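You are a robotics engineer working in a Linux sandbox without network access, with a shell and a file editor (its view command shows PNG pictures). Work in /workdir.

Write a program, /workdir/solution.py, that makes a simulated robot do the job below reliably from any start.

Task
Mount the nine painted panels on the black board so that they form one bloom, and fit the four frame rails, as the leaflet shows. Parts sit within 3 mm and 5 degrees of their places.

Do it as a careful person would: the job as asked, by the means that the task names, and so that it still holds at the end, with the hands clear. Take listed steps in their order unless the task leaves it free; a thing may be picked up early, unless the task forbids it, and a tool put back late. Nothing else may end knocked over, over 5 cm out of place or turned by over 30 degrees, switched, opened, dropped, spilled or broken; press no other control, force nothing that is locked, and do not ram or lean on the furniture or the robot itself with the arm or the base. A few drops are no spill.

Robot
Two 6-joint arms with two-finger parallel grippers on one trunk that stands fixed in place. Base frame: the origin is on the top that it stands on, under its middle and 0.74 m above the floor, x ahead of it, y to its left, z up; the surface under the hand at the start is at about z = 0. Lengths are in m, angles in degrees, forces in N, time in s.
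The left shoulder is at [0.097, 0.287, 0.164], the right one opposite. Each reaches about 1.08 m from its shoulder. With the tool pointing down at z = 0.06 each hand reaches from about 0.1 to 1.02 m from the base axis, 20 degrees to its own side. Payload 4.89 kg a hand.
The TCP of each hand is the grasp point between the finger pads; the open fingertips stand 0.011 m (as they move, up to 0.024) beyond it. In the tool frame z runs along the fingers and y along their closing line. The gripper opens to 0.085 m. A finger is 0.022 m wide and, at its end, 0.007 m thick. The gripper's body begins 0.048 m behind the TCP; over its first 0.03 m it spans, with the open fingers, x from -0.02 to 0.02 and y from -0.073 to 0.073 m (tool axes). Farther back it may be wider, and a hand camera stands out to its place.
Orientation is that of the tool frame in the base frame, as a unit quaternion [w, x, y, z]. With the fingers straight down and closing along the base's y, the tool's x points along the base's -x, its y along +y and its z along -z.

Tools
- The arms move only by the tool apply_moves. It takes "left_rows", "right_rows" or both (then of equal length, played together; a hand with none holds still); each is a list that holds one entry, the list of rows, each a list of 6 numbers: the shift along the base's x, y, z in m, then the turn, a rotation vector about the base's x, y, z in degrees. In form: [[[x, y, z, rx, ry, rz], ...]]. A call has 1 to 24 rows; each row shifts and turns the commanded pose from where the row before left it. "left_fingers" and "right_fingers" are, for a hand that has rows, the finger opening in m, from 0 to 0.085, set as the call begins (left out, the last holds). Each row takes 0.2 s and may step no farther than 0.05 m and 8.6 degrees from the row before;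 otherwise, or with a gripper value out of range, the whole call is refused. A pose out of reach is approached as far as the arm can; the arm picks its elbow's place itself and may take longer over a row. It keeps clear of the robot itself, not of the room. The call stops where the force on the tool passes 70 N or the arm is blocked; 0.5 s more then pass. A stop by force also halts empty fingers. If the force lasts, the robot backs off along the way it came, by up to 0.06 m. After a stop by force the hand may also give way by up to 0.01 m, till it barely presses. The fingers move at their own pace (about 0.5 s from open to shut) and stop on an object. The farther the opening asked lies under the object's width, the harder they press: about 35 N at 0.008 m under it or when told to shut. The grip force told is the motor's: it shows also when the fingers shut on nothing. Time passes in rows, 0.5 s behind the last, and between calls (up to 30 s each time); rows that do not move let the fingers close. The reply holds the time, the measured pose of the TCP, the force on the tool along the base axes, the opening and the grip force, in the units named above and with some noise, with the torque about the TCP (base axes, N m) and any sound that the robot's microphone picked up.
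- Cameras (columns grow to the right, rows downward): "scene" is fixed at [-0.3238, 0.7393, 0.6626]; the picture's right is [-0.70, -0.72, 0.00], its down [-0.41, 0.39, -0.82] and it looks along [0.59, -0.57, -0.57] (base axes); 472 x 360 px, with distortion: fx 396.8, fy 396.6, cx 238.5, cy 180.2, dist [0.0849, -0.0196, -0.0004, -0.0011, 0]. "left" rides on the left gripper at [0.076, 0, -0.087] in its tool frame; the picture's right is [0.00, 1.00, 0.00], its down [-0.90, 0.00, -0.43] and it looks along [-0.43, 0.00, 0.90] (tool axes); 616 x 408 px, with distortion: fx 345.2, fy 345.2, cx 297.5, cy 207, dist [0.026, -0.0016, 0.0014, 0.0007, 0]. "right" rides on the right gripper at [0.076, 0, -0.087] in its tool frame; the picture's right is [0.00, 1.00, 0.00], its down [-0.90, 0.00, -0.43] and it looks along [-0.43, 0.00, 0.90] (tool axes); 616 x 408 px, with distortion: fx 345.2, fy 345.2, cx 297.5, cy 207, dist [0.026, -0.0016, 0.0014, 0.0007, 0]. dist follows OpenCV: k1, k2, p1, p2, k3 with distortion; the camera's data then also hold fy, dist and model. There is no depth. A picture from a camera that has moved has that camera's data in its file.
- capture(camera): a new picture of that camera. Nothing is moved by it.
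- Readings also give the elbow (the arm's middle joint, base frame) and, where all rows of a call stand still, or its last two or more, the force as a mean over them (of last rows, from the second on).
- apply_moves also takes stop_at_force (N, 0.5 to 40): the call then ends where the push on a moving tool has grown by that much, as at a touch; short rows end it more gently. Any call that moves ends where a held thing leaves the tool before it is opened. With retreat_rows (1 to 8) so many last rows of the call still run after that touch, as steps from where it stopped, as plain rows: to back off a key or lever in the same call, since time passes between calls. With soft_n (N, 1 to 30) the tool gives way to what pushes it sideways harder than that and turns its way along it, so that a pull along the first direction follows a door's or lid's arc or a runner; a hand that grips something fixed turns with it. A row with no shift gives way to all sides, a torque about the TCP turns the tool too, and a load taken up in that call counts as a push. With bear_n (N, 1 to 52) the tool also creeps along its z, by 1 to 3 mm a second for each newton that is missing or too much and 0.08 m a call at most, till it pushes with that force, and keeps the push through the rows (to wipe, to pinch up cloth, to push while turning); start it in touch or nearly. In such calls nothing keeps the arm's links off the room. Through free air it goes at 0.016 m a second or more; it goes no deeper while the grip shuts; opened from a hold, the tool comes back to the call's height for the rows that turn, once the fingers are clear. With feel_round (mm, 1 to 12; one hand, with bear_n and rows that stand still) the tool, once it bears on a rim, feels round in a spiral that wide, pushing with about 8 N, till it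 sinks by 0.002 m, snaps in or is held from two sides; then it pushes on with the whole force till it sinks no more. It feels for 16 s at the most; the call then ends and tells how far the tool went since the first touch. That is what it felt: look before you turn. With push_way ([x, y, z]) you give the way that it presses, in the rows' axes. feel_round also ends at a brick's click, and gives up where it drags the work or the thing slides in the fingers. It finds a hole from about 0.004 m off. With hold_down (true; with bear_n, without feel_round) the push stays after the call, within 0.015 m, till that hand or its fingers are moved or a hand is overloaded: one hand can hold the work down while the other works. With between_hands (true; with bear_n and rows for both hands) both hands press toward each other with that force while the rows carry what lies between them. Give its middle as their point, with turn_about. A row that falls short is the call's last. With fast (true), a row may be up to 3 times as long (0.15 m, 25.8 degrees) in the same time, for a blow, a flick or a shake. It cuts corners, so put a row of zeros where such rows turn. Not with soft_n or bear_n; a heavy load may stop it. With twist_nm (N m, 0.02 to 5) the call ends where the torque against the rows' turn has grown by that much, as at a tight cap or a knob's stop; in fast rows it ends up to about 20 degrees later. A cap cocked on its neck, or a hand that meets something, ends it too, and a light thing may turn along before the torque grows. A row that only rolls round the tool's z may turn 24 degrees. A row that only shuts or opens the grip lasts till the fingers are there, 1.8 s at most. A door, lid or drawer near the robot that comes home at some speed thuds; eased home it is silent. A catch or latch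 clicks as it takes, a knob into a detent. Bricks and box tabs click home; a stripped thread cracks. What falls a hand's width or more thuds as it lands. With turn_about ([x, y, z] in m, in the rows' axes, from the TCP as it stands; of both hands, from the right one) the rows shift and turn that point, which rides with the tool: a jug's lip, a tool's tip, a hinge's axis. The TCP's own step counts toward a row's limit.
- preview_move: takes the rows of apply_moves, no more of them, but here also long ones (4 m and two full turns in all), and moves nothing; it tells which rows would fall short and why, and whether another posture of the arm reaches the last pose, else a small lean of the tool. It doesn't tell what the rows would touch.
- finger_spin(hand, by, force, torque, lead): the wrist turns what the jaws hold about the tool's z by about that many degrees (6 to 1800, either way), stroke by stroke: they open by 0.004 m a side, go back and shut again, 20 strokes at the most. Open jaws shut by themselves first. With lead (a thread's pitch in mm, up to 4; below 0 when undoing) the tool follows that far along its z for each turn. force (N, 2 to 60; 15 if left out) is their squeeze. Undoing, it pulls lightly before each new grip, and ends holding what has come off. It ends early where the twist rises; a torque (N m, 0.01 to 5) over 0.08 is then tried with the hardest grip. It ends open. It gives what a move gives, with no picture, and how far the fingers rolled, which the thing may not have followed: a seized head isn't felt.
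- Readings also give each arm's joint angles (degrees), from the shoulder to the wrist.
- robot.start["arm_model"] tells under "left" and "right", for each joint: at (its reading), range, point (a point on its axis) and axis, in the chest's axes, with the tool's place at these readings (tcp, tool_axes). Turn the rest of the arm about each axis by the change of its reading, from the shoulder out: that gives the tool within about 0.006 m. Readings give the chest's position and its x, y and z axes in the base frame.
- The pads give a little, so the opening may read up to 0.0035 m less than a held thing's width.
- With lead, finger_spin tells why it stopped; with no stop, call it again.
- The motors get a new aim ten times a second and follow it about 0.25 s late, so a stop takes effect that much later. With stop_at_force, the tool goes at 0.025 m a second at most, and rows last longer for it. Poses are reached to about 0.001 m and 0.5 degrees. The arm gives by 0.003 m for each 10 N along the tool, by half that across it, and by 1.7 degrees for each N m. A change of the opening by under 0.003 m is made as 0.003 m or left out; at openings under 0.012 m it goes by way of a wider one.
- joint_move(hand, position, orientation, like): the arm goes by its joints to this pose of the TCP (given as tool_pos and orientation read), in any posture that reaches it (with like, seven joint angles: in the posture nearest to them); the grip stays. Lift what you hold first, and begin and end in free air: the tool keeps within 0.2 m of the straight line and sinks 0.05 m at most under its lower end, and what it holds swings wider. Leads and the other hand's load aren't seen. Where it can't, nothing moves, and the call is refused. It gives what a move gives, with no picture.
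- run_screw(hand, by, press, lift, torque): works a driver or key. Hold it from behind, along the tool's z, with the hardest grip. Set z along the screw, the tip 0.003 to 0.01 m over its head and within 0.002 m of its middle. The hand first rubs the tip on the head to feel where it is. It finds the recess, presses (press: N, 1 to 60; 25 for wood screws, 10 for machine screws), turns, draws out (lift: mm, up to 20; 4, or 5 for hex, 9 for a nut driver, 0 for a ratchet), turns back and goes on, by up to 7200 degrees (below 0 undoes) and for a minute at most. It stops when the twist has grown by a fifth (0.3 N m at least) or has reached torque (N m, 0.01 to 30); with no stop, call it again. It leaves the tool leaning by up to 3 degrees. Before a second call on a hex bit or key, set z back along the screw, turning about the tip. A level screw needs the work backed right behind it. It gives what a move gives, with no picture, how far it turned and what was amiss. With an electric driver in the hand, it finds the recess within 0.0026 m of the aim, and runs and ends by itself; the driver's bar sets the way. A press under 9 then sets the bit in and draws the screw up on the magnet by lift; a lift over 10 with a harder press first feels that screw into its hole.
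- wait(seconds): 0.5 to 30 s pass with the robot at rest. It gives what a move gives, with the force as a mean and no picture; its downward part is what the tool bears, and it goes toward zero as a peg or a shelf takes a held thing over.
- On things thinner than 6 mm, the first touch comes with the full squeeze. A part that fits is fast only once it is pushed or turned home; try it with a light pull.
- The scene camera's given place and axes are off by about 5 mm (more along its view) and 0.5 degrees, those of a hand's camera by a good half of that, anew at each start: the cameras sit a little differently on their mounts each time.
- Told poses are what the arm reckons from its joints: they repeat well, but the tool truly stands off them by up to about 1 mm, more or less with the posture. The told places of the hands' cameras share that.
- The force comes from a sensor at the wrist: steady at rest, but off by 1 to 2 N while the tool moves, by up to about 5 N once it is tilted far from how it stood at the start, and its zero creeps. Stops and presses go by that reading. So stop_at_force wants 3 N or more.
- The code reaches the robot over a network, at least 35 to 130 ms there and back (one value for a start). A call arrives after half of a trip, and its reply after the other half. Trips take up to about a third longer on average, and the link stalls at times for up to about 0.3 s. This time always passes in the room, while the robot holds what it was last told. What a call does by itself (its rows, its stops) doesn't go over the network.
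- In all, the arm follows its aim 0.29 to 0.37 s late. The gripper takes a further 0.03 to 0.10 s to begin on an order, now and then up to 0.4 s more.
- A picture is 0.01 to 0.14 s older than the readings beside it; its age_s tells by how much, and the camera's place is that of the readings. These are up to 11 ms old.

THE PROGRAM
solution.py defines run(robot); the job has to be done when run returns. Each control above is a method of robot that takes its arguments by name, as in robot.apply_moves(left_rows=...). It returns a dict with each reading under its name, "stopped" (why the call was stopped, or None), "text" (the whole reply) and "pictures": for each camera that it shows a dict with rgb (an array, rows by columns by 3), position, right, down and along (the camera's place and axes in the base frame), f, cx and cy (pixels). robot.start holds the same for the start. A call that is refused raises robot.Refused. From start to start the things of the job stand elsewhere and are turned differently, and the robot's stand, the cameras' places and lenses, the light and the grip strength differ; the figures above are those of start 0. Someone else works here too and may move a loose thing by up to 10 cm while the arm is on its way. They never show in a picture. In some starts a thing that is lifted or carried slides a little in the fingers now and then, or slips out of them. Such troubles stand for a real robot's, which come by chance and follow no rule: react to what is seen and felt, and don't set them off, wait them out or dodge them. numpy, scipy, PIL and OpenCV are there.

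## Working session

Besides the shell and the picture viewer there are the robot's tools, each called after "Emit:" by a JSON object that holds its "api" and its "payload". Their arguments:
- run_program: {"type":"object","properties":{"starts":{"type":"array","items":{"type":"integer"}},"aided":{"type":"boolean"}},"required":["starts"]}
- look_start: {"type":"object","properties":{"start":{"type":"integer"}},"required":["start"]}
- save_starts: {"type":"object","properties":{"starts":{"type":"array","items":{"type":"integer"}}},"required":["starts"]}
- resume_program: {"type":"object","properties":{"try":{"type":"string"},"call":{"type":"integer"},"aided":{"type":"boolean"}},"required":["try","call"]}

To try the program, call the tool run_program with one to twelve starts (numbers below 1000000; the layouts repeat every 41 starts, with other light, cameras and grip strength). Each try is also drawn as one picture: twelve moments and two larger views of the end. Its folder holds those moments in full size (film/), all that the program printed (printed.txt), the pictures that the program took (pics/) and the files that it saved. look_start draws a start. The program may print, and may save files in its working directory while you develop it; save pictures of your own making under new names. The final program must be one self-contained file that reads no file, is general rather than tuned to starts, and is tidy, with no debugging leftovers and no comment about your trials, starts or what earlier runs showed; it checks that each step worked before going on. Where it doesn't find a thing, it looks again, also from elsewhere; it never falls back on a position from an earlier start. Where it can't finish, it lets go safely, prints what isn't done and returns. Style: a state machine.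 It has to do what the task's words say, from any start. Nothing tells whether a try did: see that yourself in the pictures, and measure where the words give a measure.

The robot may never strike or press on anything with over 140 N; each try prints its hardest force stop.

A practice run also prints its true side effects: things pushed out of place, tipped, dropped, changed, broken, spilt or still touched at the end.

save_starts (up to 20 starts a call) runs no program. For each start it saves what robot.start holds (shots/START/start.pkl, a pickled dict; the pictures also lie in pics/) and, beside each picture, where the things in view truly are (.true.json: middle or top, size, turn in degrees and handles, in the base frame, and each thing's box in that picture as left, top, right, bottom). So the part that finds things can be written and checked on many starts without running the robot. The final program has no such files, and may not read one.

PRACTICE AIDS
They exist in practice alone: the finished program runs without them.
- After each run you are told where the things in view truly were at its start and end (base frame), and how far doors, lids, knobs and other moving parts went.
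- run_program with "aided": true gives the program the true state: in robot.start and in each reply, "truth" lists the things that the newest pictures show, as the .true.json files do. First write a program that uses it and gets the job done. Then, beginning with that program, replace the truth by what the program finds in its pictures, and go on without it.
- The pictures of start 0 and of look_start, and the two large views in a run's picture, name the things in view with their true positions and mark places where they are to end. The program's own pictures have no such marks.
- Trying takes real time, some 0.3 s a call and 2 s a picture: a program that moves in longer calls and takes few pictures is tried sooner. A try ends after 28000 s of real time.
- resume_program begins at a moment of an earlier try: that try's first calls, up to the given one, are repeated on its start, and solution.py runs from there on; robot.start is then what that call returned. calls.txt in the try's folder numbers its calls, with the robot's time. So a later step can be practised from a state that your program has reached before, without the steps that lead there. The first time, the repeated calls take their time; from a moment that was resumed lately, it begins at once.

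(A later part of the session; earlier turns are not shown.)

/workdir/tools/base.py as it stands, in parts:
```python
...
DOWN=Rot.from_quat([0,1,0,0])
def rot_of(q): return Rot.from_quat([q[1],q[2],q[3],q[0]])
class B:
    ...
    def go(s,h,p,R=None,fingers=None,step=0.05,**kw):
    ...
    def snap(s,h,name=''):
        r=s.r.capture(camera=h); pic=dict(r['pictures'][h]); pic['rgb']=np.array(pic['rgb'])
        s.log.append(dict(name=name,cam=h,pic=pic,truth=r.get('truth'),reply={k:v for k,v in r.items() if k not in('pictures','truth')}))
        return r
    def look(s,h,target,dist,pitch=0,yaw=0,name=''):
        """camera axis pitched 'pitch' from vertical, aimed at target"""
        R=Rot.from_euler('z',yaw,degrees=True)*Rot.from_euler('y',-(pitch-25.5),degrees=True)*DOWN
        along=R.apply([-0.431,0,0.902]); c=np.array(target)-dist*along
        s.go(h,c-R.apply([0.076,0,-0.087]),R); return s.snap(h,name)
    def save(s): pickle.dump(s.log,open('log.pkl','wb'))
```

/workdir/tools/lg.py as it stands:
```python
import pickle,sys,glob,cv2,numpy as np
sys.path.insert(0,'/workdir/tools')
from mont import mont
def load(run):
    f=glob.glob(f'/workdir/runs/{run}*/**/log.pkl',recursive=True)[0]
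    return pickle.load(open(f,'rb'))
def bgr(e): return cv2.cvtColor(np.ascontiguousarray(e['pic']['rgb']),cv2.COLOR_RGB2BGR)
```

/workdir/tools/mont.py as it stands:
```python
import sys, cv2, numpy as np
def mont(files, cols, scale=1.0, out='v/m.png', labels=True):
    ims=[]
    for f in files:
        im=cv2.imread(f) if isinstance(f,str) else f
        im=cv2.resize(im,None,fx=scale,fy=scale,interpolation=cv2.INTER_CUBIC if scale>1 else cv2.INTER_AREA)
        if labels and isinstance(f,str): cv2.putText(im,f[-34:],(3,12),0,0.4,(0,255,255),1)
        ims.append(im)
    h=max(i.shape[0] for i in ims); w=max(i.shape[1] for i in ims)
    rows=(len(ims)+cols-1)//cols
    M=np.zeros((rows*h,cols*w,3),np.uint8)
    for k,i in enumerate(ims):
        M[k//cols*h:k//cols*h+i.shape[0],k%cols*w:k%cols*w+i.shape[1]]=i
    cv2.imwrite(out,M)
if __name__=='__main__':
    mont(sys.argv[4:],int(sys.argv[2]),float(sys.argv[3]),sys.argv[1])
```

View /workdir/v/a.png

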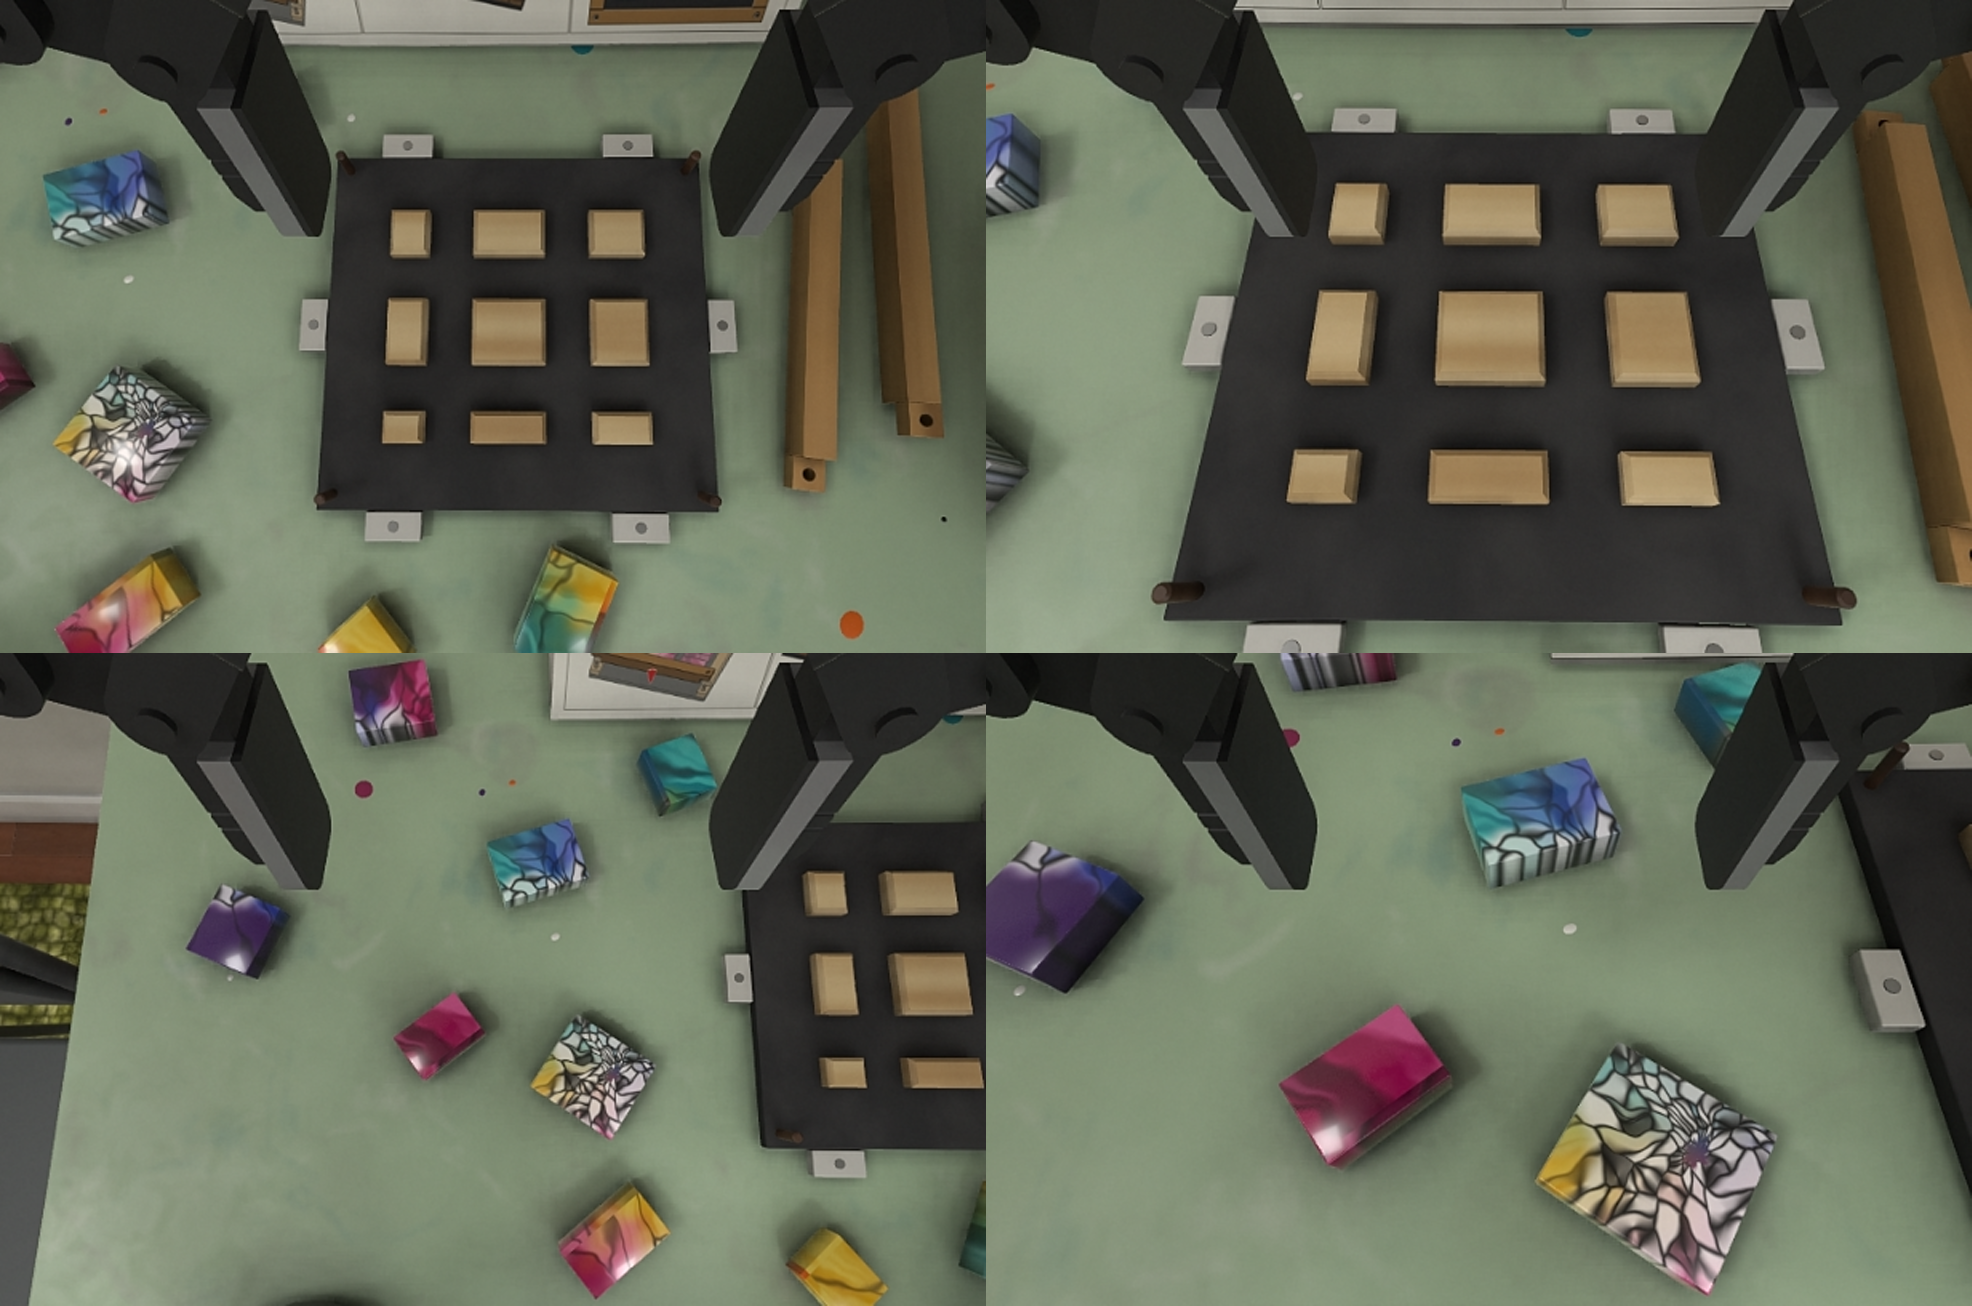

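View /workdir/v/b.png

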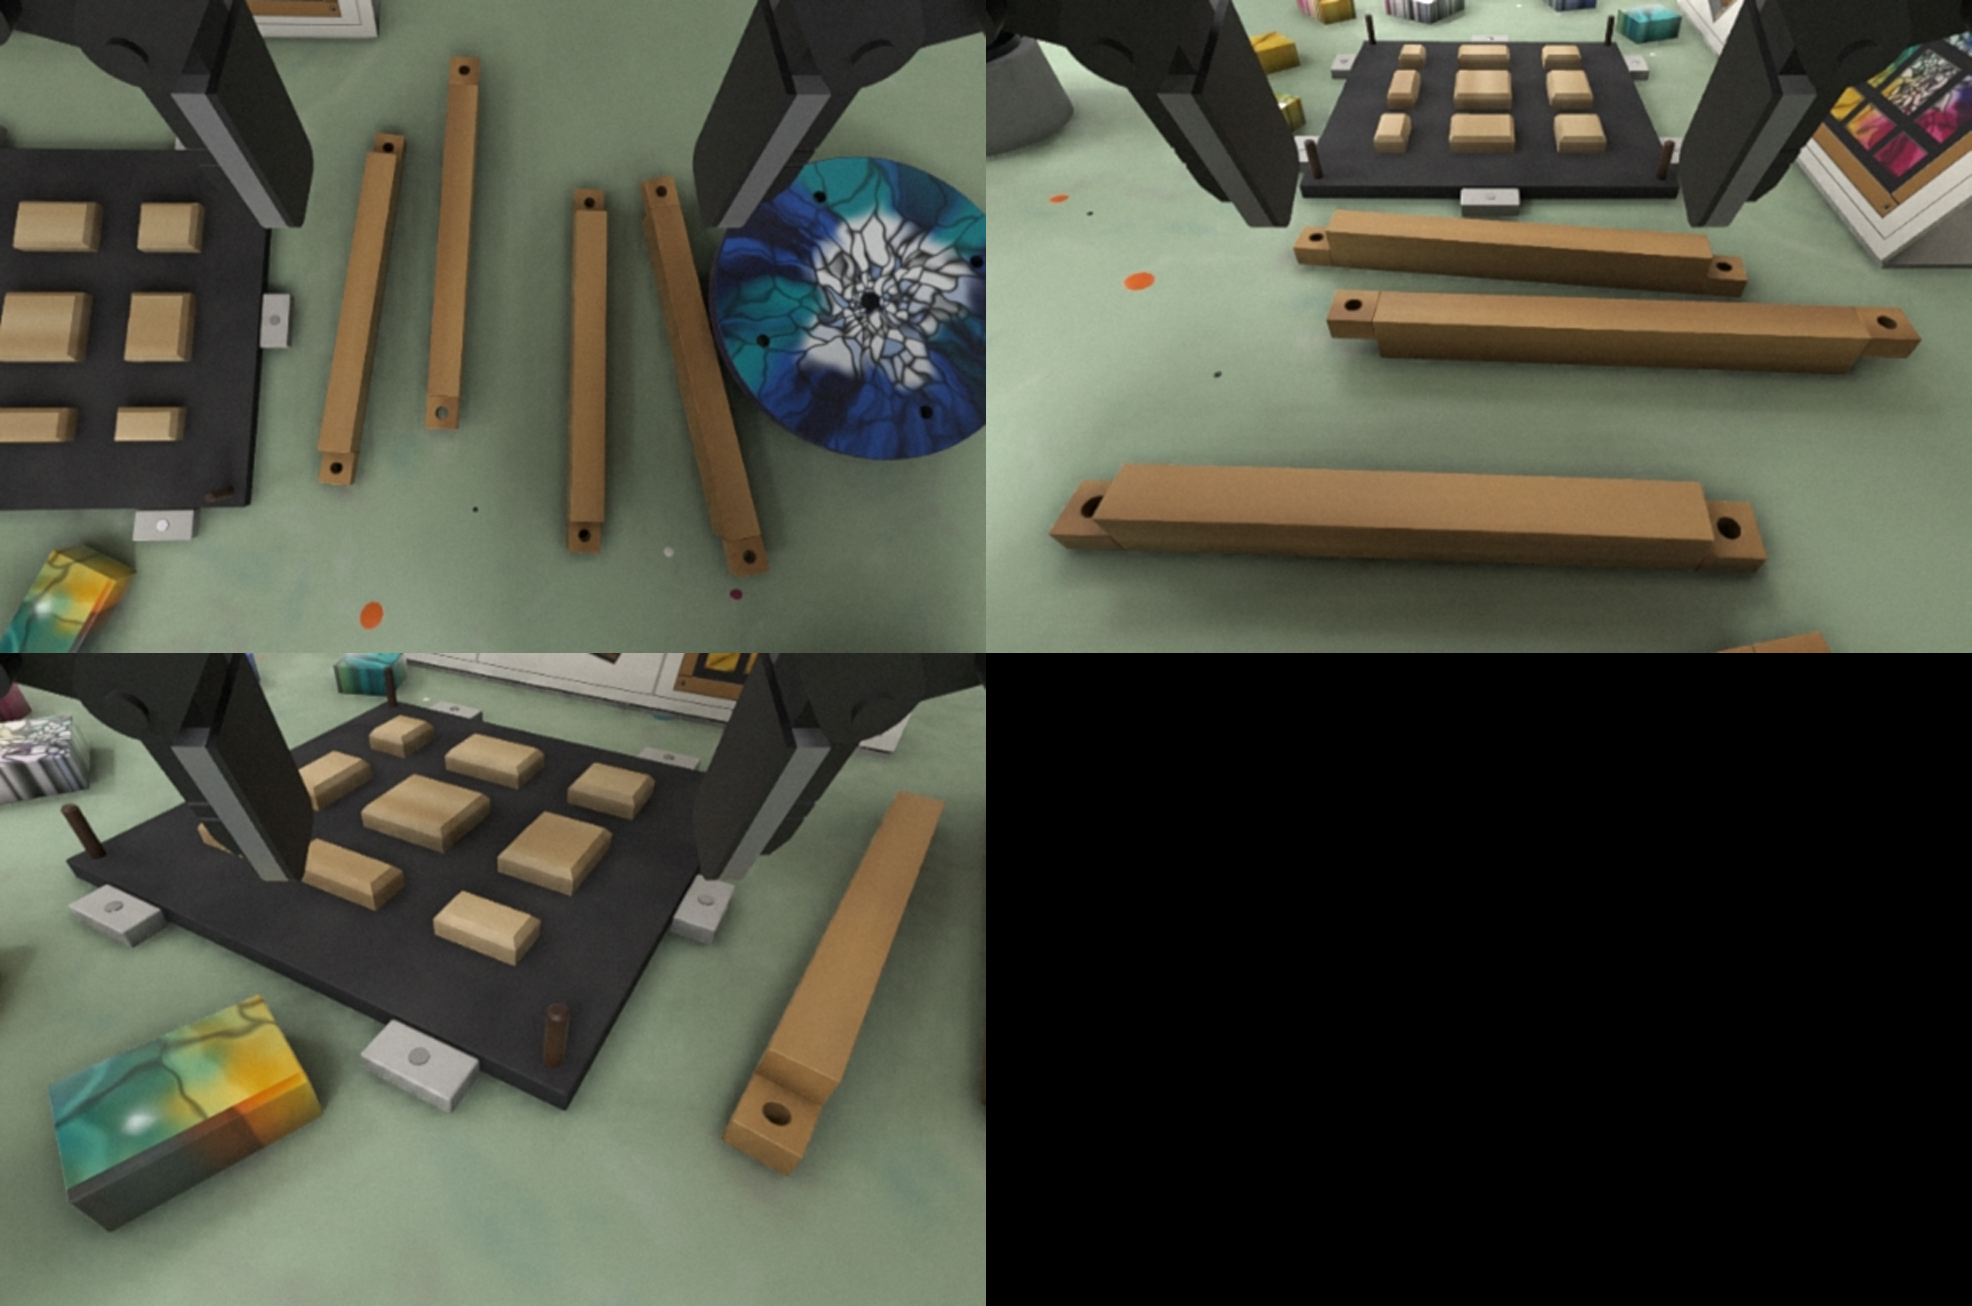

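```bash
cd /workdir; cat tools/base.py > solution.py; cat >> solution.py <<'E'
def Z(a): return Rot.from_euler('z',a,degrees=True)
def run(robot):
    b=B(robot)
    b.go('right',[0.35,-0.45,0.3],DOWN)
    b.go('left',[0.35,0.16,0.32],DOWN)
    C=[0.332,0.03,0.02]
    for yaw,pitch,d in[(0,5,0.3),(-45,20,0.28),(-90,10,0.28),(-90,45,0.26),(-150,20,0.3),(-60,25,0.25),(0,50,0.26),(45,25,0.28),(90,10,0.28),(90,45,0.26),(150,20,0.3),(60,20,0.3)]:
        b.look('left',C,d,pitch,yaw,'board')
    b.look('left',[0.234,0.135,0.02],0.16,35,0,'pin')
    b.look('left',[0.27,0.03,0.02],0.14,25,0,'blocks')
    b.look('left',[0.0,0.0,0.15],0.4,60,-150,'post') if False else None
    # gripper seen by the other camera
    b.go('left',[0.33,0.14,0.2],Z(90)*DOWN)
    for w in(0.085,0.05,0.018):
        b.go('left',[0.33,0.14,0.2],fingers=w); b.go('left',[0.33,0.14,0.2])
        b.look('right',[0.33,0.14,0.22],0.27,80,90,'grip'); b.snap('left','self')
    b.go('left',[0.33,0.14,0.2],DOWN,fingers=0.085)
    b.look('right',[0.33,0.14,0.26],0.32,85,90,'grip')
    b.go('right',[0.33,-0.2,0.3],Z(90)*DOWN)
    # panel
    b.go('left',[0.269,0.251,0.1],Z(-33)*DOWN)
    b.snap('left','hover')
    r=b.go('left',[0.269,0.251,0.024],stop_at_force=8); print(r['text'])
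    r=b.go('left',[0.269,0.251,0.024],fingers=0.045); print(r['text'])
    b.snap('left','held')
    r=b.go('left',[0.269,0.251,0.1]); print(r['text'])
    b.snap('left','held')
    b.go('left',[0.33,0.14,0.2],Z(-90)*Rot.from_euler('y',-70,degrees=True)*DOWN)
    b.look('right',[0.33,0.13,0.2],0.2,90,90,'under')
    b.look('right',[0.33,0.13,0.2],0.2,70,70,'under')
    b.go('right',[0.35,-0.25,0.35],Z(90)*DOWN)
    b.look('right',[0.0,0.0,0.15],0.42,60,140,'post')
    b.look('right',[0.0,0.0,0.15],0.42,65,175,'post')
    b.snap('scene')
    b.go('left',[0.33,0.2,0.2],DOWN)
    r=robot.preview_move(left_rows=[[[-0.05,0.05,-0.15,0,0,0],[-0.03,0.03,0,0,0,0],[-0.03,0.03,0,0,0,0],[-0.03,0.03,0,0,0,0],[-0.03,0.03,0,0,0,0]]]); print(r)
    r=robot.preview_move(left_rows=[[[0.05,0.05,0,0,0,0]]]); print(r)
    r=robot.preview_move(left_rows=[[[0,0,0,0,0,90],[0,0,0,0,0,90],[0,0,0,0,0,90]]]); print(r)
    r=robot.preview_move(left_rows=[[[-0.33,-0.2,-0.1,0,0,0]]]); print(r)
    b.save()
E
```

```text
(no output)
```

Emit:
{"api": "run_program", "payload": {"starts": [4], "aided": true}}

```text
start 4: the program ran to its end; ended at 79 s after 73 calls; force stops 0; side effects: none; picture: runs/006_start4/film.png
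truly, at the start (base frame, m): painted panel middle [0.474, 0.188, 0.009], turned -70.0 degrees; painted panel middle [0.41, 0.284, 0.009], turned -73.0 degrees; painted panel middle [0.362, 0.481, 0.009], turned 157.0 degrees; painted panel middle [0.174, 0.004, 0.009], turned 66.0 degrees; painted panel middle [0.269, 0.251, 0.009], turned -123.0 degrees; painted panel middle [0.529, 0.386, 0.009], turned 10.0 degrees; painted panel middle [0.153, 0.11, 0.009], turned -139.0 degrees; painted panel middle [0.173, 0.24, 0.009], turned 129.0 degrees; painted panel middle [0.293, 0.347, 0.009], turned -52.0 degrees; short frame rail middle [0.344, -0.146, 0.011], turned 173.0 degrees; long frame rail middle [0.382, -0.2, 0.011], turned -3.0 degrees; short frame rail middle [0.307, -0.278, 0.011], turned -2.0 degrees; long frame rail middle [0.304, -0.342, 0.011], turned -170.0 degrees; framing leaflet middle [0.617, 0.064, 0.133], turned -90.0 degrees; poured clock face middle [0.337, -0.43, 0.034], turned -70.0 degrees; back board middle [0.332, 0.03, 0.016], turned -90.0 degrees
truly, at the end (base frame, m): painted panel middle [0.474, 0.188, 0.009], turned -70.0 degrees; painted panel middle [0.41, 0.284, 0.009], turned -73.0 degrees; painted panel middle [0.362, 0.481, 0.009], turned 157.0 degrees; painted panel middle [0.174, 0.004, 0.009], turned 66.0 degrees; painted panel middle [0.267, 0.249, 0.009], turned -123.0 degrees; painted panel middle [0.529, 0.386, 0.009], turned 10.0 degrees; painted panel middle [0.153, 0.11, 0.009], turned -139.0 degrees; painted panel middle [0.173, 0.24, 0.009], turned 129.0 degrees; painted panel middle [0.293, 0.347, 0.009], turned -52.0 degrees; short frame rail middle [0.344, -0.146, 0.011], turned 173.0 degrees; back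 board middle [0.332, 0.03, 0.016], turned -90.0 degrees; framing leaflet middle [0.617, 0.064, 0.133], turned -90.0 degrees
0.42, 0.193, 0.265], 'yaw': -90.0, 'tilt': 0, 'foot_top_z': [0.0, 0.265]}], 'pictures': {}}
{'stopped': None, 'text': "left hand would fall short: row 1 (row 1: the arm would meet the robot's body; short by 0.053 m and 0.0 degrees; no clear posture reaches the last pose from here)", 'left hand would fall short': "row 1 (row 1: the arm would meet the robot's body; short by 0.053 m and 0.0 degrees; no clear posture reaches the last pose from here)", 'truth': [{'name': 'painted panel', 'centre': [0.41, 0.284, 0.009], 'size': [0.058, 0.043, 0.018], 'yaw': -73.0, 'tilt': 0, 'foot_top_z': [0.0, 0.018]}, {'name': 'painted panel', 'centre': [0.362, 0.481, 0.009], 'size': [0.048, 0.043, 0.018], 'yaw': 157.0, 'tilt': 0, 'foot_top_z': [0.0, 0.018]}, {'name': 'painted panel', 'centre': [0.174, 0.004, 0.009], 'size': [0.038, 0.054, 0.018], 'yaw': 66.0, 'tilt': 0, 'foot_top_z': [0.0, 0.018]}, {'name': 'painted panel', 'centre': [0.267, 0.249, 0.009], 'size': [0.058, 0.054, 0.018], 'yaw': -123.0, 'tilt': 0, 'foot_top_z': [0.0, 0.018]}, {'name': 'painted panel', 'centre': [0.529, 0.386, 0.009], 'size': [0.048, 0.054, 0.018], 'yaw': 10.0, 'tilt': 0, 'foot_top_z': [0.0, 0.018]}, {'name': 'painted panel', 'centre': [0.153, 0.11, 0.009], 'size': [0.038, 0.033, 0.018], 'yaw': -139.0, 'tilt': 0, 'foot_top_z': [0.0, 0.018]}, {'name': 'painted panel', 'centre': [0.173, 0.24, 0.009], 'size': [0.058, 0.033, 0.018], 'yaw': 129.0, 'tilt': 0, 'foot_top_z': [0.0, 0.018]}, {'name': 'painted panel', 'centre': [0.293, 0.347, 0.009], 'size': [0.048, 0.033, 0.018], 'yaw': -52.0, 'tilt': 0, 'foot_top_z': [0.0, 0.018]}, {'name': 'short frame rail', 'centre': [0.344, -0.146, 0.011], 'size':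 [0.214, 0.018, 0.022], 'yaw': 173.0, 'tilt': 0, 'foot_top_z': [0.0, 0.022]}, {'name': 'long frame rail', 'centre': [0.382, -0.2, 0.011], 'size': [0.228, 0.018, 0.022], 'yaw': -3.0, 'tilt': 0, 'foot_top_z': [0.0, 0.022]}, {'name': 'short frame rail', 'centre': [0.307, -0.278, 0.011], 'size': [0.214, 0.018, 0.022], 'yaw': -2.0, 'tilt': 0, 'foot_top_z': [0.0, 0.022]}, {'name': 'long frame rail', 'centre': [0.304, -0.342, 0.011], 'size': [0.228, 0.018, 0.022], 'yaw': -170.0, 'tilt': 0, 'foot_top_z': [0.0, 0.022]}, {'name': 'back board', 'centre': [0.332, 0.03, 0.016], 'size': [0.228, 0.214, 0.031], 'yaw': -90.0, 'tilt': 0, 'foot_top_z': [0.0, 0.031]}, {'name': 'framing leaflet', 'centre': [0.617, 0.064, 0.133], 'size': [0.42, 0.193, 0.265], 'yaw': -90.0, 'tilt': 0, 'foot_top_z': [0.0, 0.265]}], 'pictures': {}}
```

```bash
cd /workdir; grep -E "left_tool_pos|left_width|left_grasp|left_contact|STOP|stopped|time" runs/006_start4/printed.txt | cut -c1-420; python3 - <<'E'
import sys; sys.path.insert(0,'tools')
from lg import *
L=load('006')
print([(i,e['name']) for i,e in enumerate(L)])
mont([cv2.rotate(bgr(L[i]),cv2.ROTATE_180) for i in range(14,len(L))],4,0.8,'v/a.png')
E
```

```text
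time: 59.3
left_tool_pos: [0.2636, 0.2361, 0.0365]
left_contact_force: [0.0, -0.5, 0.3]
left_width: 0.0851
left_grasp_force: 0.0
time: 60.4
left_tool_pos: [0.2651, 0.2368, 0.0405]
left_contact_force: [1.2, 2.2, 10.1]
left_width: 0.046
left_grasp_force: 3.2
time: 61.6
left_tool_pos: [0.2629, 0.2363, 0.1127]
left_contact_force: [-0.7, -0.7, 0.0]
left_width: 0.0453
left_grasp_force: 0.0
{'stopped': None, 'text': "left hand would fall short: row 2, 3, 4, 5 (row 2: the arm would meet the robot's body; short by 0.012 m and 0.0 degrees; no clear posture reaches the last pose from here)", 'left hand would fall short': "row 2, 3, 4, 5 (row 2: the arm would meet the robot's body; short by 0.012 m and 0.0 degrees; no clear posture reaches the last pose from here)", 'truth': [{'name': 'painted panel', 'centr
{'stopped': None, 'text': 'every row is in reach', 'every row is in reach': '', 'truth': [{'name': 'painted panel', 'centre': [0.41, 0.284, 0.009], 'size': [0.058, 0.043, 0.018], 'yaw': -73.0, 'tilt': 0, 'foot_top_z': [0.0, 0.018]}, {'name': 'painted panel', 'centre': [0.362, 0.481, 0.009], 'size': [0.048, 0.043, 0.018], 'yaw': 157.0, 'tilt': 0, 'foot_top_z': [0.0, 0.018]}, {'name': 'painted panel', 'centre': [0.174,
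{'stopped': None, 'text': 'left hand would fall short: row 2, 3 (row 2: joint 6 at its end (1 is at the shoulder); short by 0.002 m and 9.0 degrees; another posture of the arm reaches the last pose)', 'left hand would fall short': 'row 2, 3 (row 2: joint 6 at its end (1 is at the shoulder); short by 0.002 m and 9.0 degrees; another posture of the arm reaches the last pose)', 'truth': [{'name': 'painted panel', 'centr
{'stopped': None, 'text': "left hand would fall short: row 1 (row 1: the arm would meet the robot's body; short by 0.053 m and 0.0 degrees; no clear posture reaches the last pose from here)", 'left hand would fall short': "row 1 (row 1: the arm would meet the robot's body; short by 0.053 m and 0.0 degrees; no clear posture reaches the last pose from here)", 'truth': [{'name': 'painted panel', 'centre': [0.41, 0.284, 
[(0, 'board'), (1, 'board'), (2, 'board'), (3, 'board'), (4, 'board'), (5, 'board'), (6, 'board'), (7, 'board'), (8, 'board'), (9, 'board'), (10, 'board'), (11, 'board'), (12, 'pin'), (13, 'blocks'), (14, 'grip'), (15, 'self'), (16, 'grip'), (17, 'self'), (18, 'grip'), (19, 'self'), (20, 'grip'), (21, 'hover'), (22, 'held'), (23, 'held'), (24, 'under'), (25, 'under'), (26, 'post'), (27, 'post'), (28, '')]
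```

View /workdir/v/a.png

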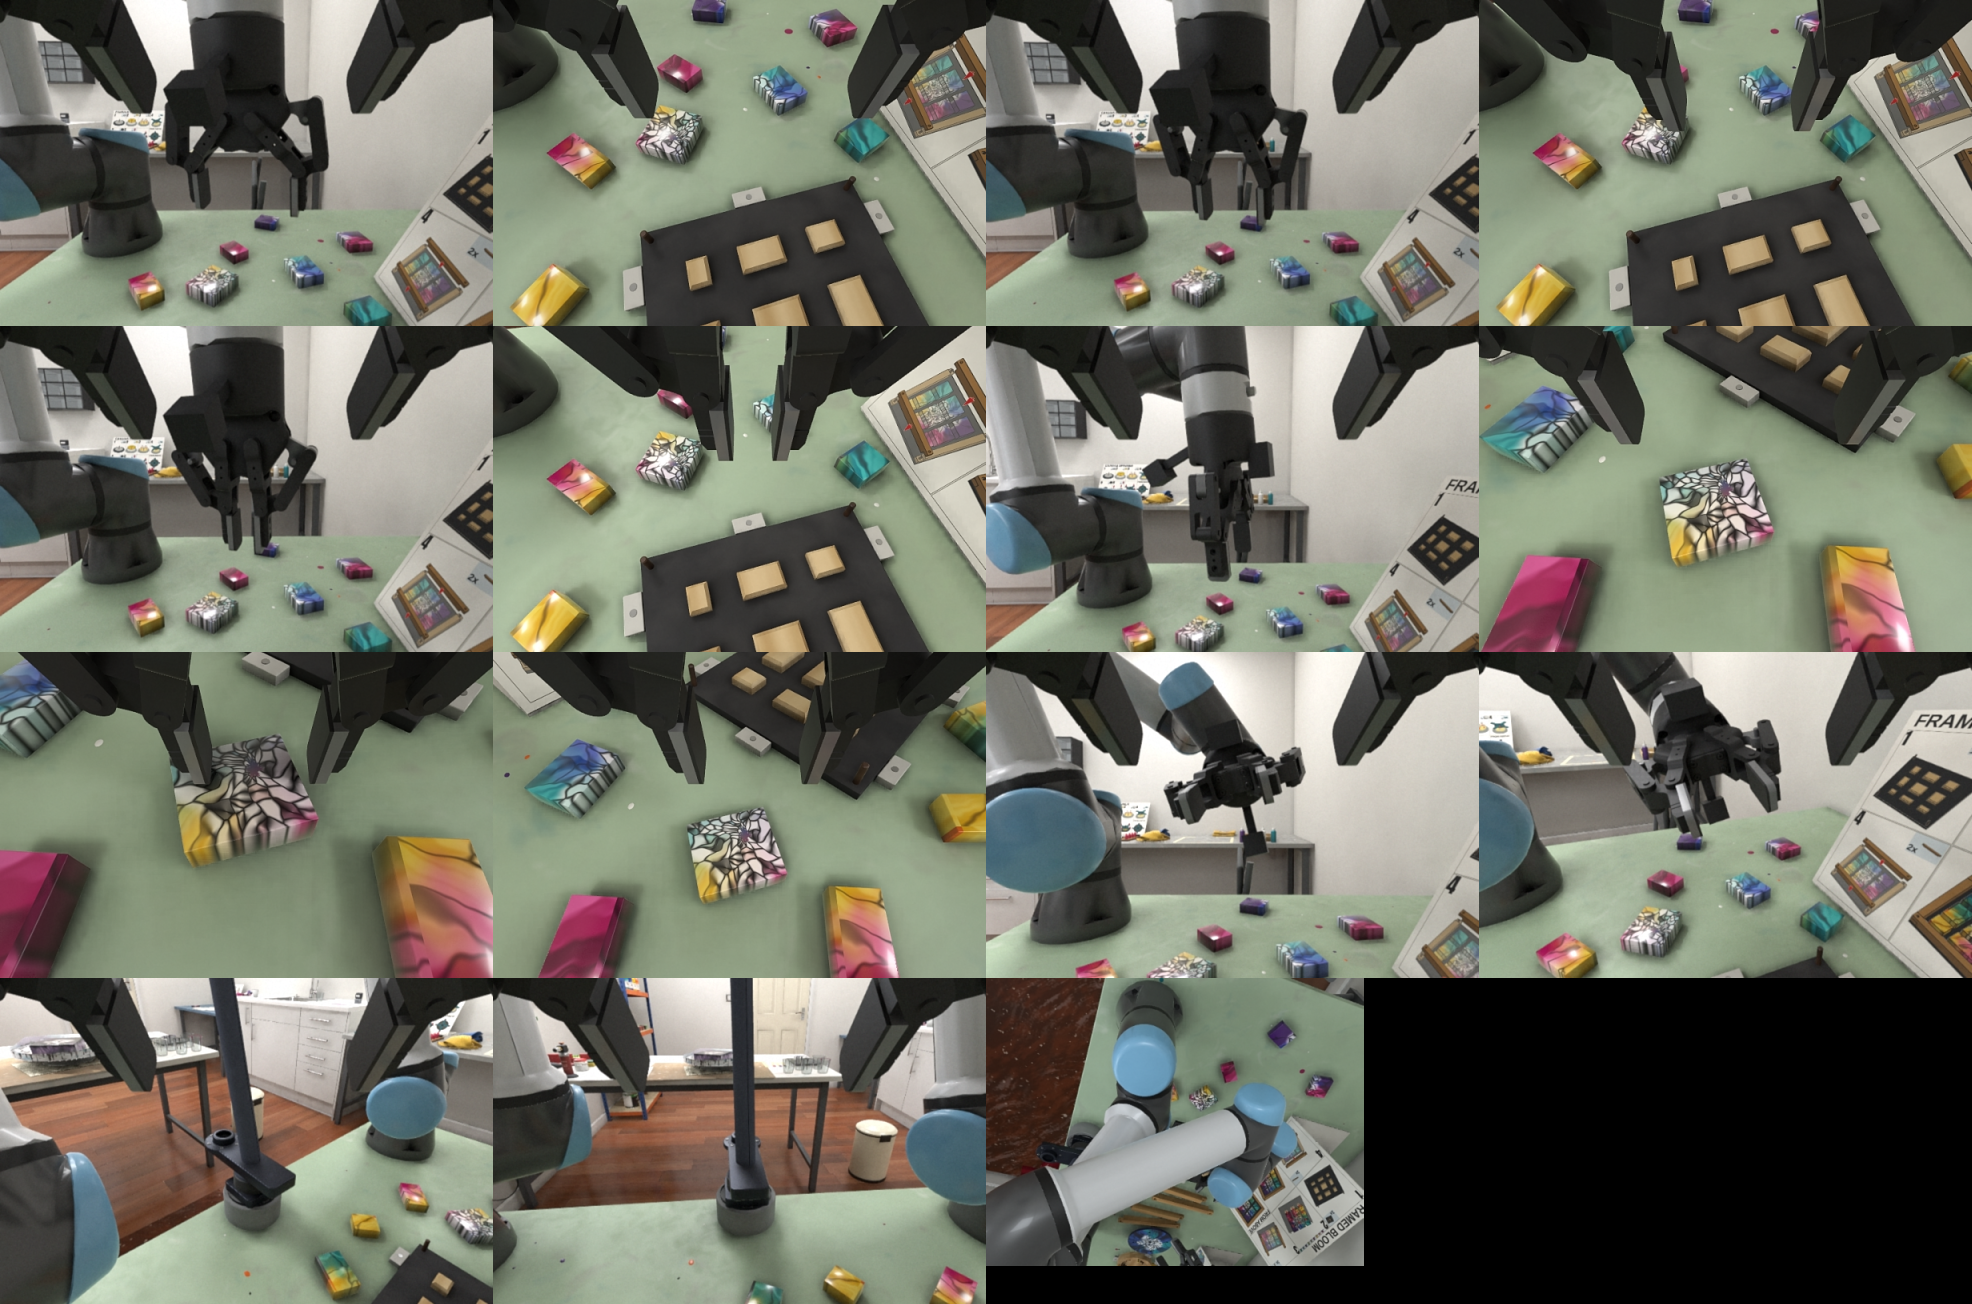

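```bash
cd /workdir; python3 - <<'E'
import sys; sys.path.insert(0,'tools')
from lg import *
from base import *
L=load('006')
np.set_printoptions(precision=4,suppress=True)
print(L[0]['reply'])
for i,e in enumerate(L[:24]):
    p=e['pic']; Rc=np.c_[p['right'],p['down'],p['along']]
    print(i,e['name'],p['position'],p['right'],p['along'],p['age_s'])
s=pickle.load(open('shots/4/start.pkl','rb'))
for h in('left','right'):
    p=s['pictures'][h]; R=rot_of(s[h+'_orientation']).as_matrix()
    print(R.T@(p['position']-s[h+'_tool_pos']), R.T@p['right'],R.T@p['down'],R.T@p['along'],p['f'],p['fy'],p['cx'],p['cy'],p['dist'],p['rgb'].shape)
for k in range(0,44,3):
    s=pickle.load(open(f'shots/{k}/start.pkl','rb'))
    for h in('left','right'):
        p=s['pictures'][h]; R=np.array(s['arm_model'][h]['tool_axes']).T
        print(k,R.T@(p['position']-s[h+'_tool_pos']), R.T@p['along'],p['f'],p['fy'],p['cx'],p['cy'],p['dist'],p['rgb'].shape,s['chest position'])
E
```

```text
{'stopped': None, 'text': 'taken', 'taken': ''}
0 board [0.3061 0.0283 0.3182] [0.0028 1.     0.0029] [ 0.0856  0.0026 -0.9963] 0.016
1 board [0.2638 0.097  0.283 ] [0.7071 0.7071 0.0016] [ 0.2456 -0.2434 -0.9383] 0.04
2 board [0.3328 0.0778 0.2955] [ 1.      0.0029 -0.0018] [-0.0012 -0.1714 -0.9852] 0.03
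3 board [0.3321 0.2134 0.2031] [ 1.      0.0015 -0.0003] [ 0.0008 -0.7095 -0.7047] 0.03
4 board [0.4214 0.0807 0.301 ] [ 0.5009 -0.8656  0.0018] [-0.2983 -0.1746 -0.9384] 0.021
5 board [0.279  0.1203 0.2455] [0.8661 0.4998 0.0005] [ 0.2124 -0.3671 -0.9056] 0.037
6 board [0.1326 0.0287 0.1865] [ 0.0011  1.     -0.0014] [ 0.7667 -0.0018 -0.6421] 0.038
7 board [ 0.2479 -0.0554  0.2732] [-0.7095  0.7047 -0.0034] [ 0.302   0.2997 -0.905 ] 0.019
8 board [ 0.3328 -0.0209  0.2957] [-1.     -0.0022  0.0019] [-0.0023  0.175  -0.9845] 0.019
9 board [ 0.3328 -0.1556  0.203 ] [-1.     -0.0035  0.0013] [-0.0033  0.7063 -0.7079] 0.042
10 board [ 0.4089 -0.0608  0.2783] [-0.7149 -0.6982 -0.0366] [-0.2829  0.3369 -0.898 ] 0.033
11 board [ 0.2513 -0.0684  0.2783] [-0.698   0.7151 -0.038 ] [ 0.3368  0.281  -0.8986] 0.025
12 pin [0.1327 0.1437 0.1258] [0.2721 0.9617 0.0335] [ 0.6324 -0.1524 -0.7595] 0.026
13 blocks [0.2002 0.0374 0.1228] [ 0.2724  0.9621 -0.0115] [ 0.4903 -0.149  -0.8587] 0.016
14 grip [ 0.3303 -0.1271  0.2679] [-1.     -0.0013  0.0042] [-0.002   0.9842 -0.1768] 0.03
15 self [0.3004 0.0432 0.2626] [-0.9617  0.2741 -0.012 ] [ 0.1525  0.4978 -0.8538] 0.041
16 grip [ 0.3304 -0.1273  0.2673] [-1.     -0.0002  0.0046] [-0.001   0.9847 -0.1745] 0.04
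17 self [0.3004 0.0431 0.2626] [-0.9617  0.2741 -0.0119] [ 0.1525  0.4977 -0.8538] 0.017
18 grip [ 0.3304 -0.1273  0.2673] [-1.     -0.0002  0.0046] [-0.001   0.9847 -0.1745] 0.049
19 self [0.3004 0.0431 0.2625] [-0.9617  0.2741 -0.0119] [ 0.1524  0.4978 -0.8538] 0.026
20 grip [ 0.3301 -0.1788  0.2881] [-1.      0.0014 -0.0023] [ 0.0016  0.9962 -0.0862] 0.04
21 hover [0.2083 0.2992 0.1625] [ 0.7532  0.6577 -0.0106] [ 0.338  -0.4008 -0.8515] 0.031
22 held [0.2093 0.2991 0.119 ] [0.7519 0.6592 0.0045] [ 0.3472 -0.3904 -0.8526] 0.045
23 held [0.208  0.2997 0.1912] [ 0.7523  0.6587 -0.009 ] [ 0.3389 -0.3986 -0.8522] 0.034
[ 0.0757 -0.0015 -0.0867] [0.0005 1.     0.0012] [-0.9028  0.001  -0.43  ] [-0.43   -0.0009  0.9028] 345.2 345.2 297.5 207.0 [ 0.026  -0.0016  0.0014  0.0007  0.    ] (408, 616, 3)
[ 0.0763 -0.0015 -0.0876] [0.001 1.    0.   ] [-0.903   0.0009 -0.4296] [-0.4296  0.0004  0.903 ] 345.2 345.2 297.5 207.0 [ 0.026  -0.0016  0.0014  0.0007  0.    ] (408, 616, 3)
0 [ 0.0775 -0.0014 -0.0872] [-0.4307  0.0021  0.9024] 345.2 345.2 297.5 207.0 [ 0.026  -0.0016  0.0014  0.0007  0.    ] (408, 616, 3) [0.0, -0.0003, 0.164]
0 [ 0.0776 -0.0007 -0.0875] [-0.4308  0.0019  0.9025] 345.2 345.2 297.5 207.0 [ 0.026  -0.0016  0.0014  0.0007  0.    ] (408, 616, 3) [0.0, -0.0003, 0.164]
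3 [ 0.0765  0.0012 -0.0866] [-0.4295 -0.0004  0.9031] 345.2 345.2 297.5 207.0 [ 0.026  -0.0016  0.0014  0.0007  0.    ] (408, 616, 3) [0.0, -0.0, 0.164]
3 [ 0.0761  0.0009 -0.0871] [-0.4297 -0.0006  0.903 ] 345.2 345.2 297.5 207.0 [ 0.026  -0.0016  0.0014  0.0007  0.    ] (408, 616, 3) [0.0, -0.0, 0.164]
6 [ 0.0766  0.0016 -0.0872] [-0.4299 -0.0009  0.9029] 345.2 345.2 297.5 207.0 [ 0.026  -0.0016  0.0014  0.0007  0.    ] (408, 616, 3) [-0.0001, 0.0, 0.1639]
6 [ 0.0764  0.0013 -0.0875] [-0.4296 -0.0006  0.903 ] 345.2 345.2 297.5 207.0 [ 0.026  -0.0016  0.0014  0.0007  0.    ] (408, 616, 3) [-0.0001, 0.0, 0.1639]
9 [ 0.0758 -0.0011 -0.0869] [-0.4291  0.0019  0.9033] 345.2 345.2 297.5 207.0 [ 0.026  -0.0016  0.0014  0.0007  0.    ] (408, 616, 3) [-0.0, 0.0001, 0.164]
9 [ 0.0761 -0.0011 -0.0876] [-0.4291  0.0018  0.9033] 345.2 345.2 297.5 207.0 [ 0.026  -0.0016  0.0014  0.0007  0.    ] (408, 616, 3) [-0.0, 0.0001, 0.164]
12 [ 0.075   0.0013 -0.087 ] [-0.4304 -0.0001  0.9026] 345.2 345.2 297.5 207.0 [ 0.026  -0.0016  0.0014  0.0007  0.    ] (408, 616, 3) [-0.0, 0.0, 0.1639]
12 [ 0.0753  0.001  -0.0878] [-0.4302  0.0001  0.9027] 345.2 345.2 297.5 207.0 [ 0.026  -0.0016  0.0014  0.0007  0.    ] (408, 616, 3) [-0.0, 0.0, 0.1639]
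15 [ 0.0752  0.0002 -0.0868] [-0.4305 -0.0009  0.9026] 345.2 345.2 297.5 207.0 [ 0.026  -0.0016  0.0014  0.0007  0.    ] (408, 616, 3) [-0.0001, -0.0001, 0.1639]
15 [ 0.0753  0.     -0.0876] [-0.4308 -0.0005  0.9025] 345.2 345.2 297.5 207.0 [ 0.026  -0.0016  0.0014  0.0007  0.    ] (408, 616, 3) [-0.0001, -0.0001, 0.1639]
18 [ 0.0751  0.0002 -0.0871] [-0.429  -0.      0.9033] 345.2 345.2 297.5 207.0 [ 0.026  -0.0016  0.0014  0.0007  0.    ] (408, 616, 3) [-0.0, -0.0001, 0.164]
18 [ 0.0751  0.0001 -0.0877] [-0.429  -0.0001  0.9033] 345.2 345.2 297.5 207.0 [ 0.026  -0.0016  0.0014  0.0007  0.    ] (408, 616, 3) [-0.0, -0.0001, 0.164]
21 [ 0.0755 -0.0011 -0.0867] [-0.4311 -0.0002  0.9023] 345.2 345.2 297.5 207.0 [ 0.026  -0.0016  0.0014  0.0007  0.    ] (408, 616, 3) [-0.0, -0.0, 0.1641]
21 [ 0.0753 -0.0009 -0.0864] [-0.4314  0.      0.9022] 345.2 345.2 297.5 207.0 [ 0.026  -0.0016  0.0014  0.0007  0.    ] (408, 616, 3) [-0.0, -0.0, 0.1641]
24 [ 0.0755  0.0013 -0.0871] [-0.4279  0.0027  0.9038] 345.2 345.2 297.5 207.0 [ 0.026  -0.0016  0.0014  0.0007  0.    ] (408, 616, 3) [0.0003, -0.0, 0.1641]
24 [ 0.0753  0.0009 -0.0876] [-0.4274  0.0029  0.9041] 345.2 345.2 297.5 207.0 [ 0.026  -0.0016  0.0014  0.0007  0.    ] (408, 616, 3) [0.0003, -0.0, 0.1641]
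27 [ 0.0764 -0.0016 -0.0872] [-0.4309 -0.0002  0.9024] 345.2 345.2 297.5 207.0 [ 0.026  -0.0016  0.0014  0.0007  0.    ] (408, 616, 3) [-0.0001, -0.0, 0.1638]
27 [ 0.0767 -0.0014 -0.0876] [-0.431  -0.0003  0.9024] 345.2 345.2 297.5 207.0 [ 0.026  -0.0016  0.0014  0.0007  0.    ] (408, 616, 3) [-0.0001, -0.0, 0.1638]
30 [ 0.0764 -0.001  -0.0871] [-0.4293  0.0005  0.9032] 345.2 345.2 297.5 207.0 [ 0.026  -0.0016  0.0014  0.0007  0.    ] (408, 616, 3) [0.0003, -0.0001, 0.164]
30 [ 0.0766 -0.0009 -0.0874] [-0.4295  0.0006  0.9031] 345.2 345.2 297.5 207.0 [ 0.026  -0.0016  0.0014  0.0007  0.    ] (408, 616, 3) [0.0003, -0.0001, 0.164]
33 [ 0.0754 -0.0002 -0.087 ] [-0.4298 -0.0011  0.9029] 345.2 345.2 297.5 207.0 [ 0.026  -0.0016  0.0014  0.0007  0.    ] (408, 616, 3) [0.0, 0.0002, 0.1639]
33 [ 0.0756 -0.0004 -0.0874] [-0.43   -0.001   0.9028] 345.2 345.2 297.5 207.0 [ 0.026  -0.0016  0.0014  0.0007  0.    ] (408, 616, 3) [0.0, 0.0002, 0.1639]
36 [ 0.0768 -0.0012 -0.087 ] [-0.4297 -0.0007  0.903 ] 345.2 345.2 297.5 207.0 [ 0.026  -0.0016  0.0014  0.0007  0.    ] (408, 616, 3) [-0.0, -0.0001, 0.1638]
36 [ 0.0771 -0.0007 -0.0876] [-0.4296 -0.0007  0.903 ] 345.2 345.2 297.5 207.0 [ 0.026  -0.0016  0.0014  0.0007  0.    ] (408, 616, 3) [-0.0, -0.0001, 0.1638]
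39 [ 0.0771  0.0008 -0.0871] [-0.4316 -0.0001  0.9021] 345.2 345.2 297.5 207.0 [ 0.026  -0.0016  0.0014  0.0007  0.    ] (408, 616, 3) [-0.0, 0.0, 0.1638]
39 [ 0.0771  0.0009 -0.0875] [-0.4321 -0.0002  0.9019] 345.2 345.2 297.5 207.0 [ 0.026  -0.0016  0.0014  0.0007  0.    ] (408, 616, 3) [-0.0, 0.0, 0.1638]
42 [ 0.0769 -0.0012 -0.0871] [-0.4304 -0.0007  0.9027] 345.2 345.2 297.5 207.0 [ 0.026  -0.0016  0.0014  0.0007  0.    ] (408, 616, 3) [0.0001, 0.0001, 0.1641]
42 [ 0.0768 -0.0014 -0.0877] [-0.4305 -0.0007  0.9027] 345.2 345.2 297.5 207.0 [ 0.026  -0.0016  0.0014  0.0007  0.    ] (408, 616, 3) [0.0001, 0.0001, 0.1641]
```

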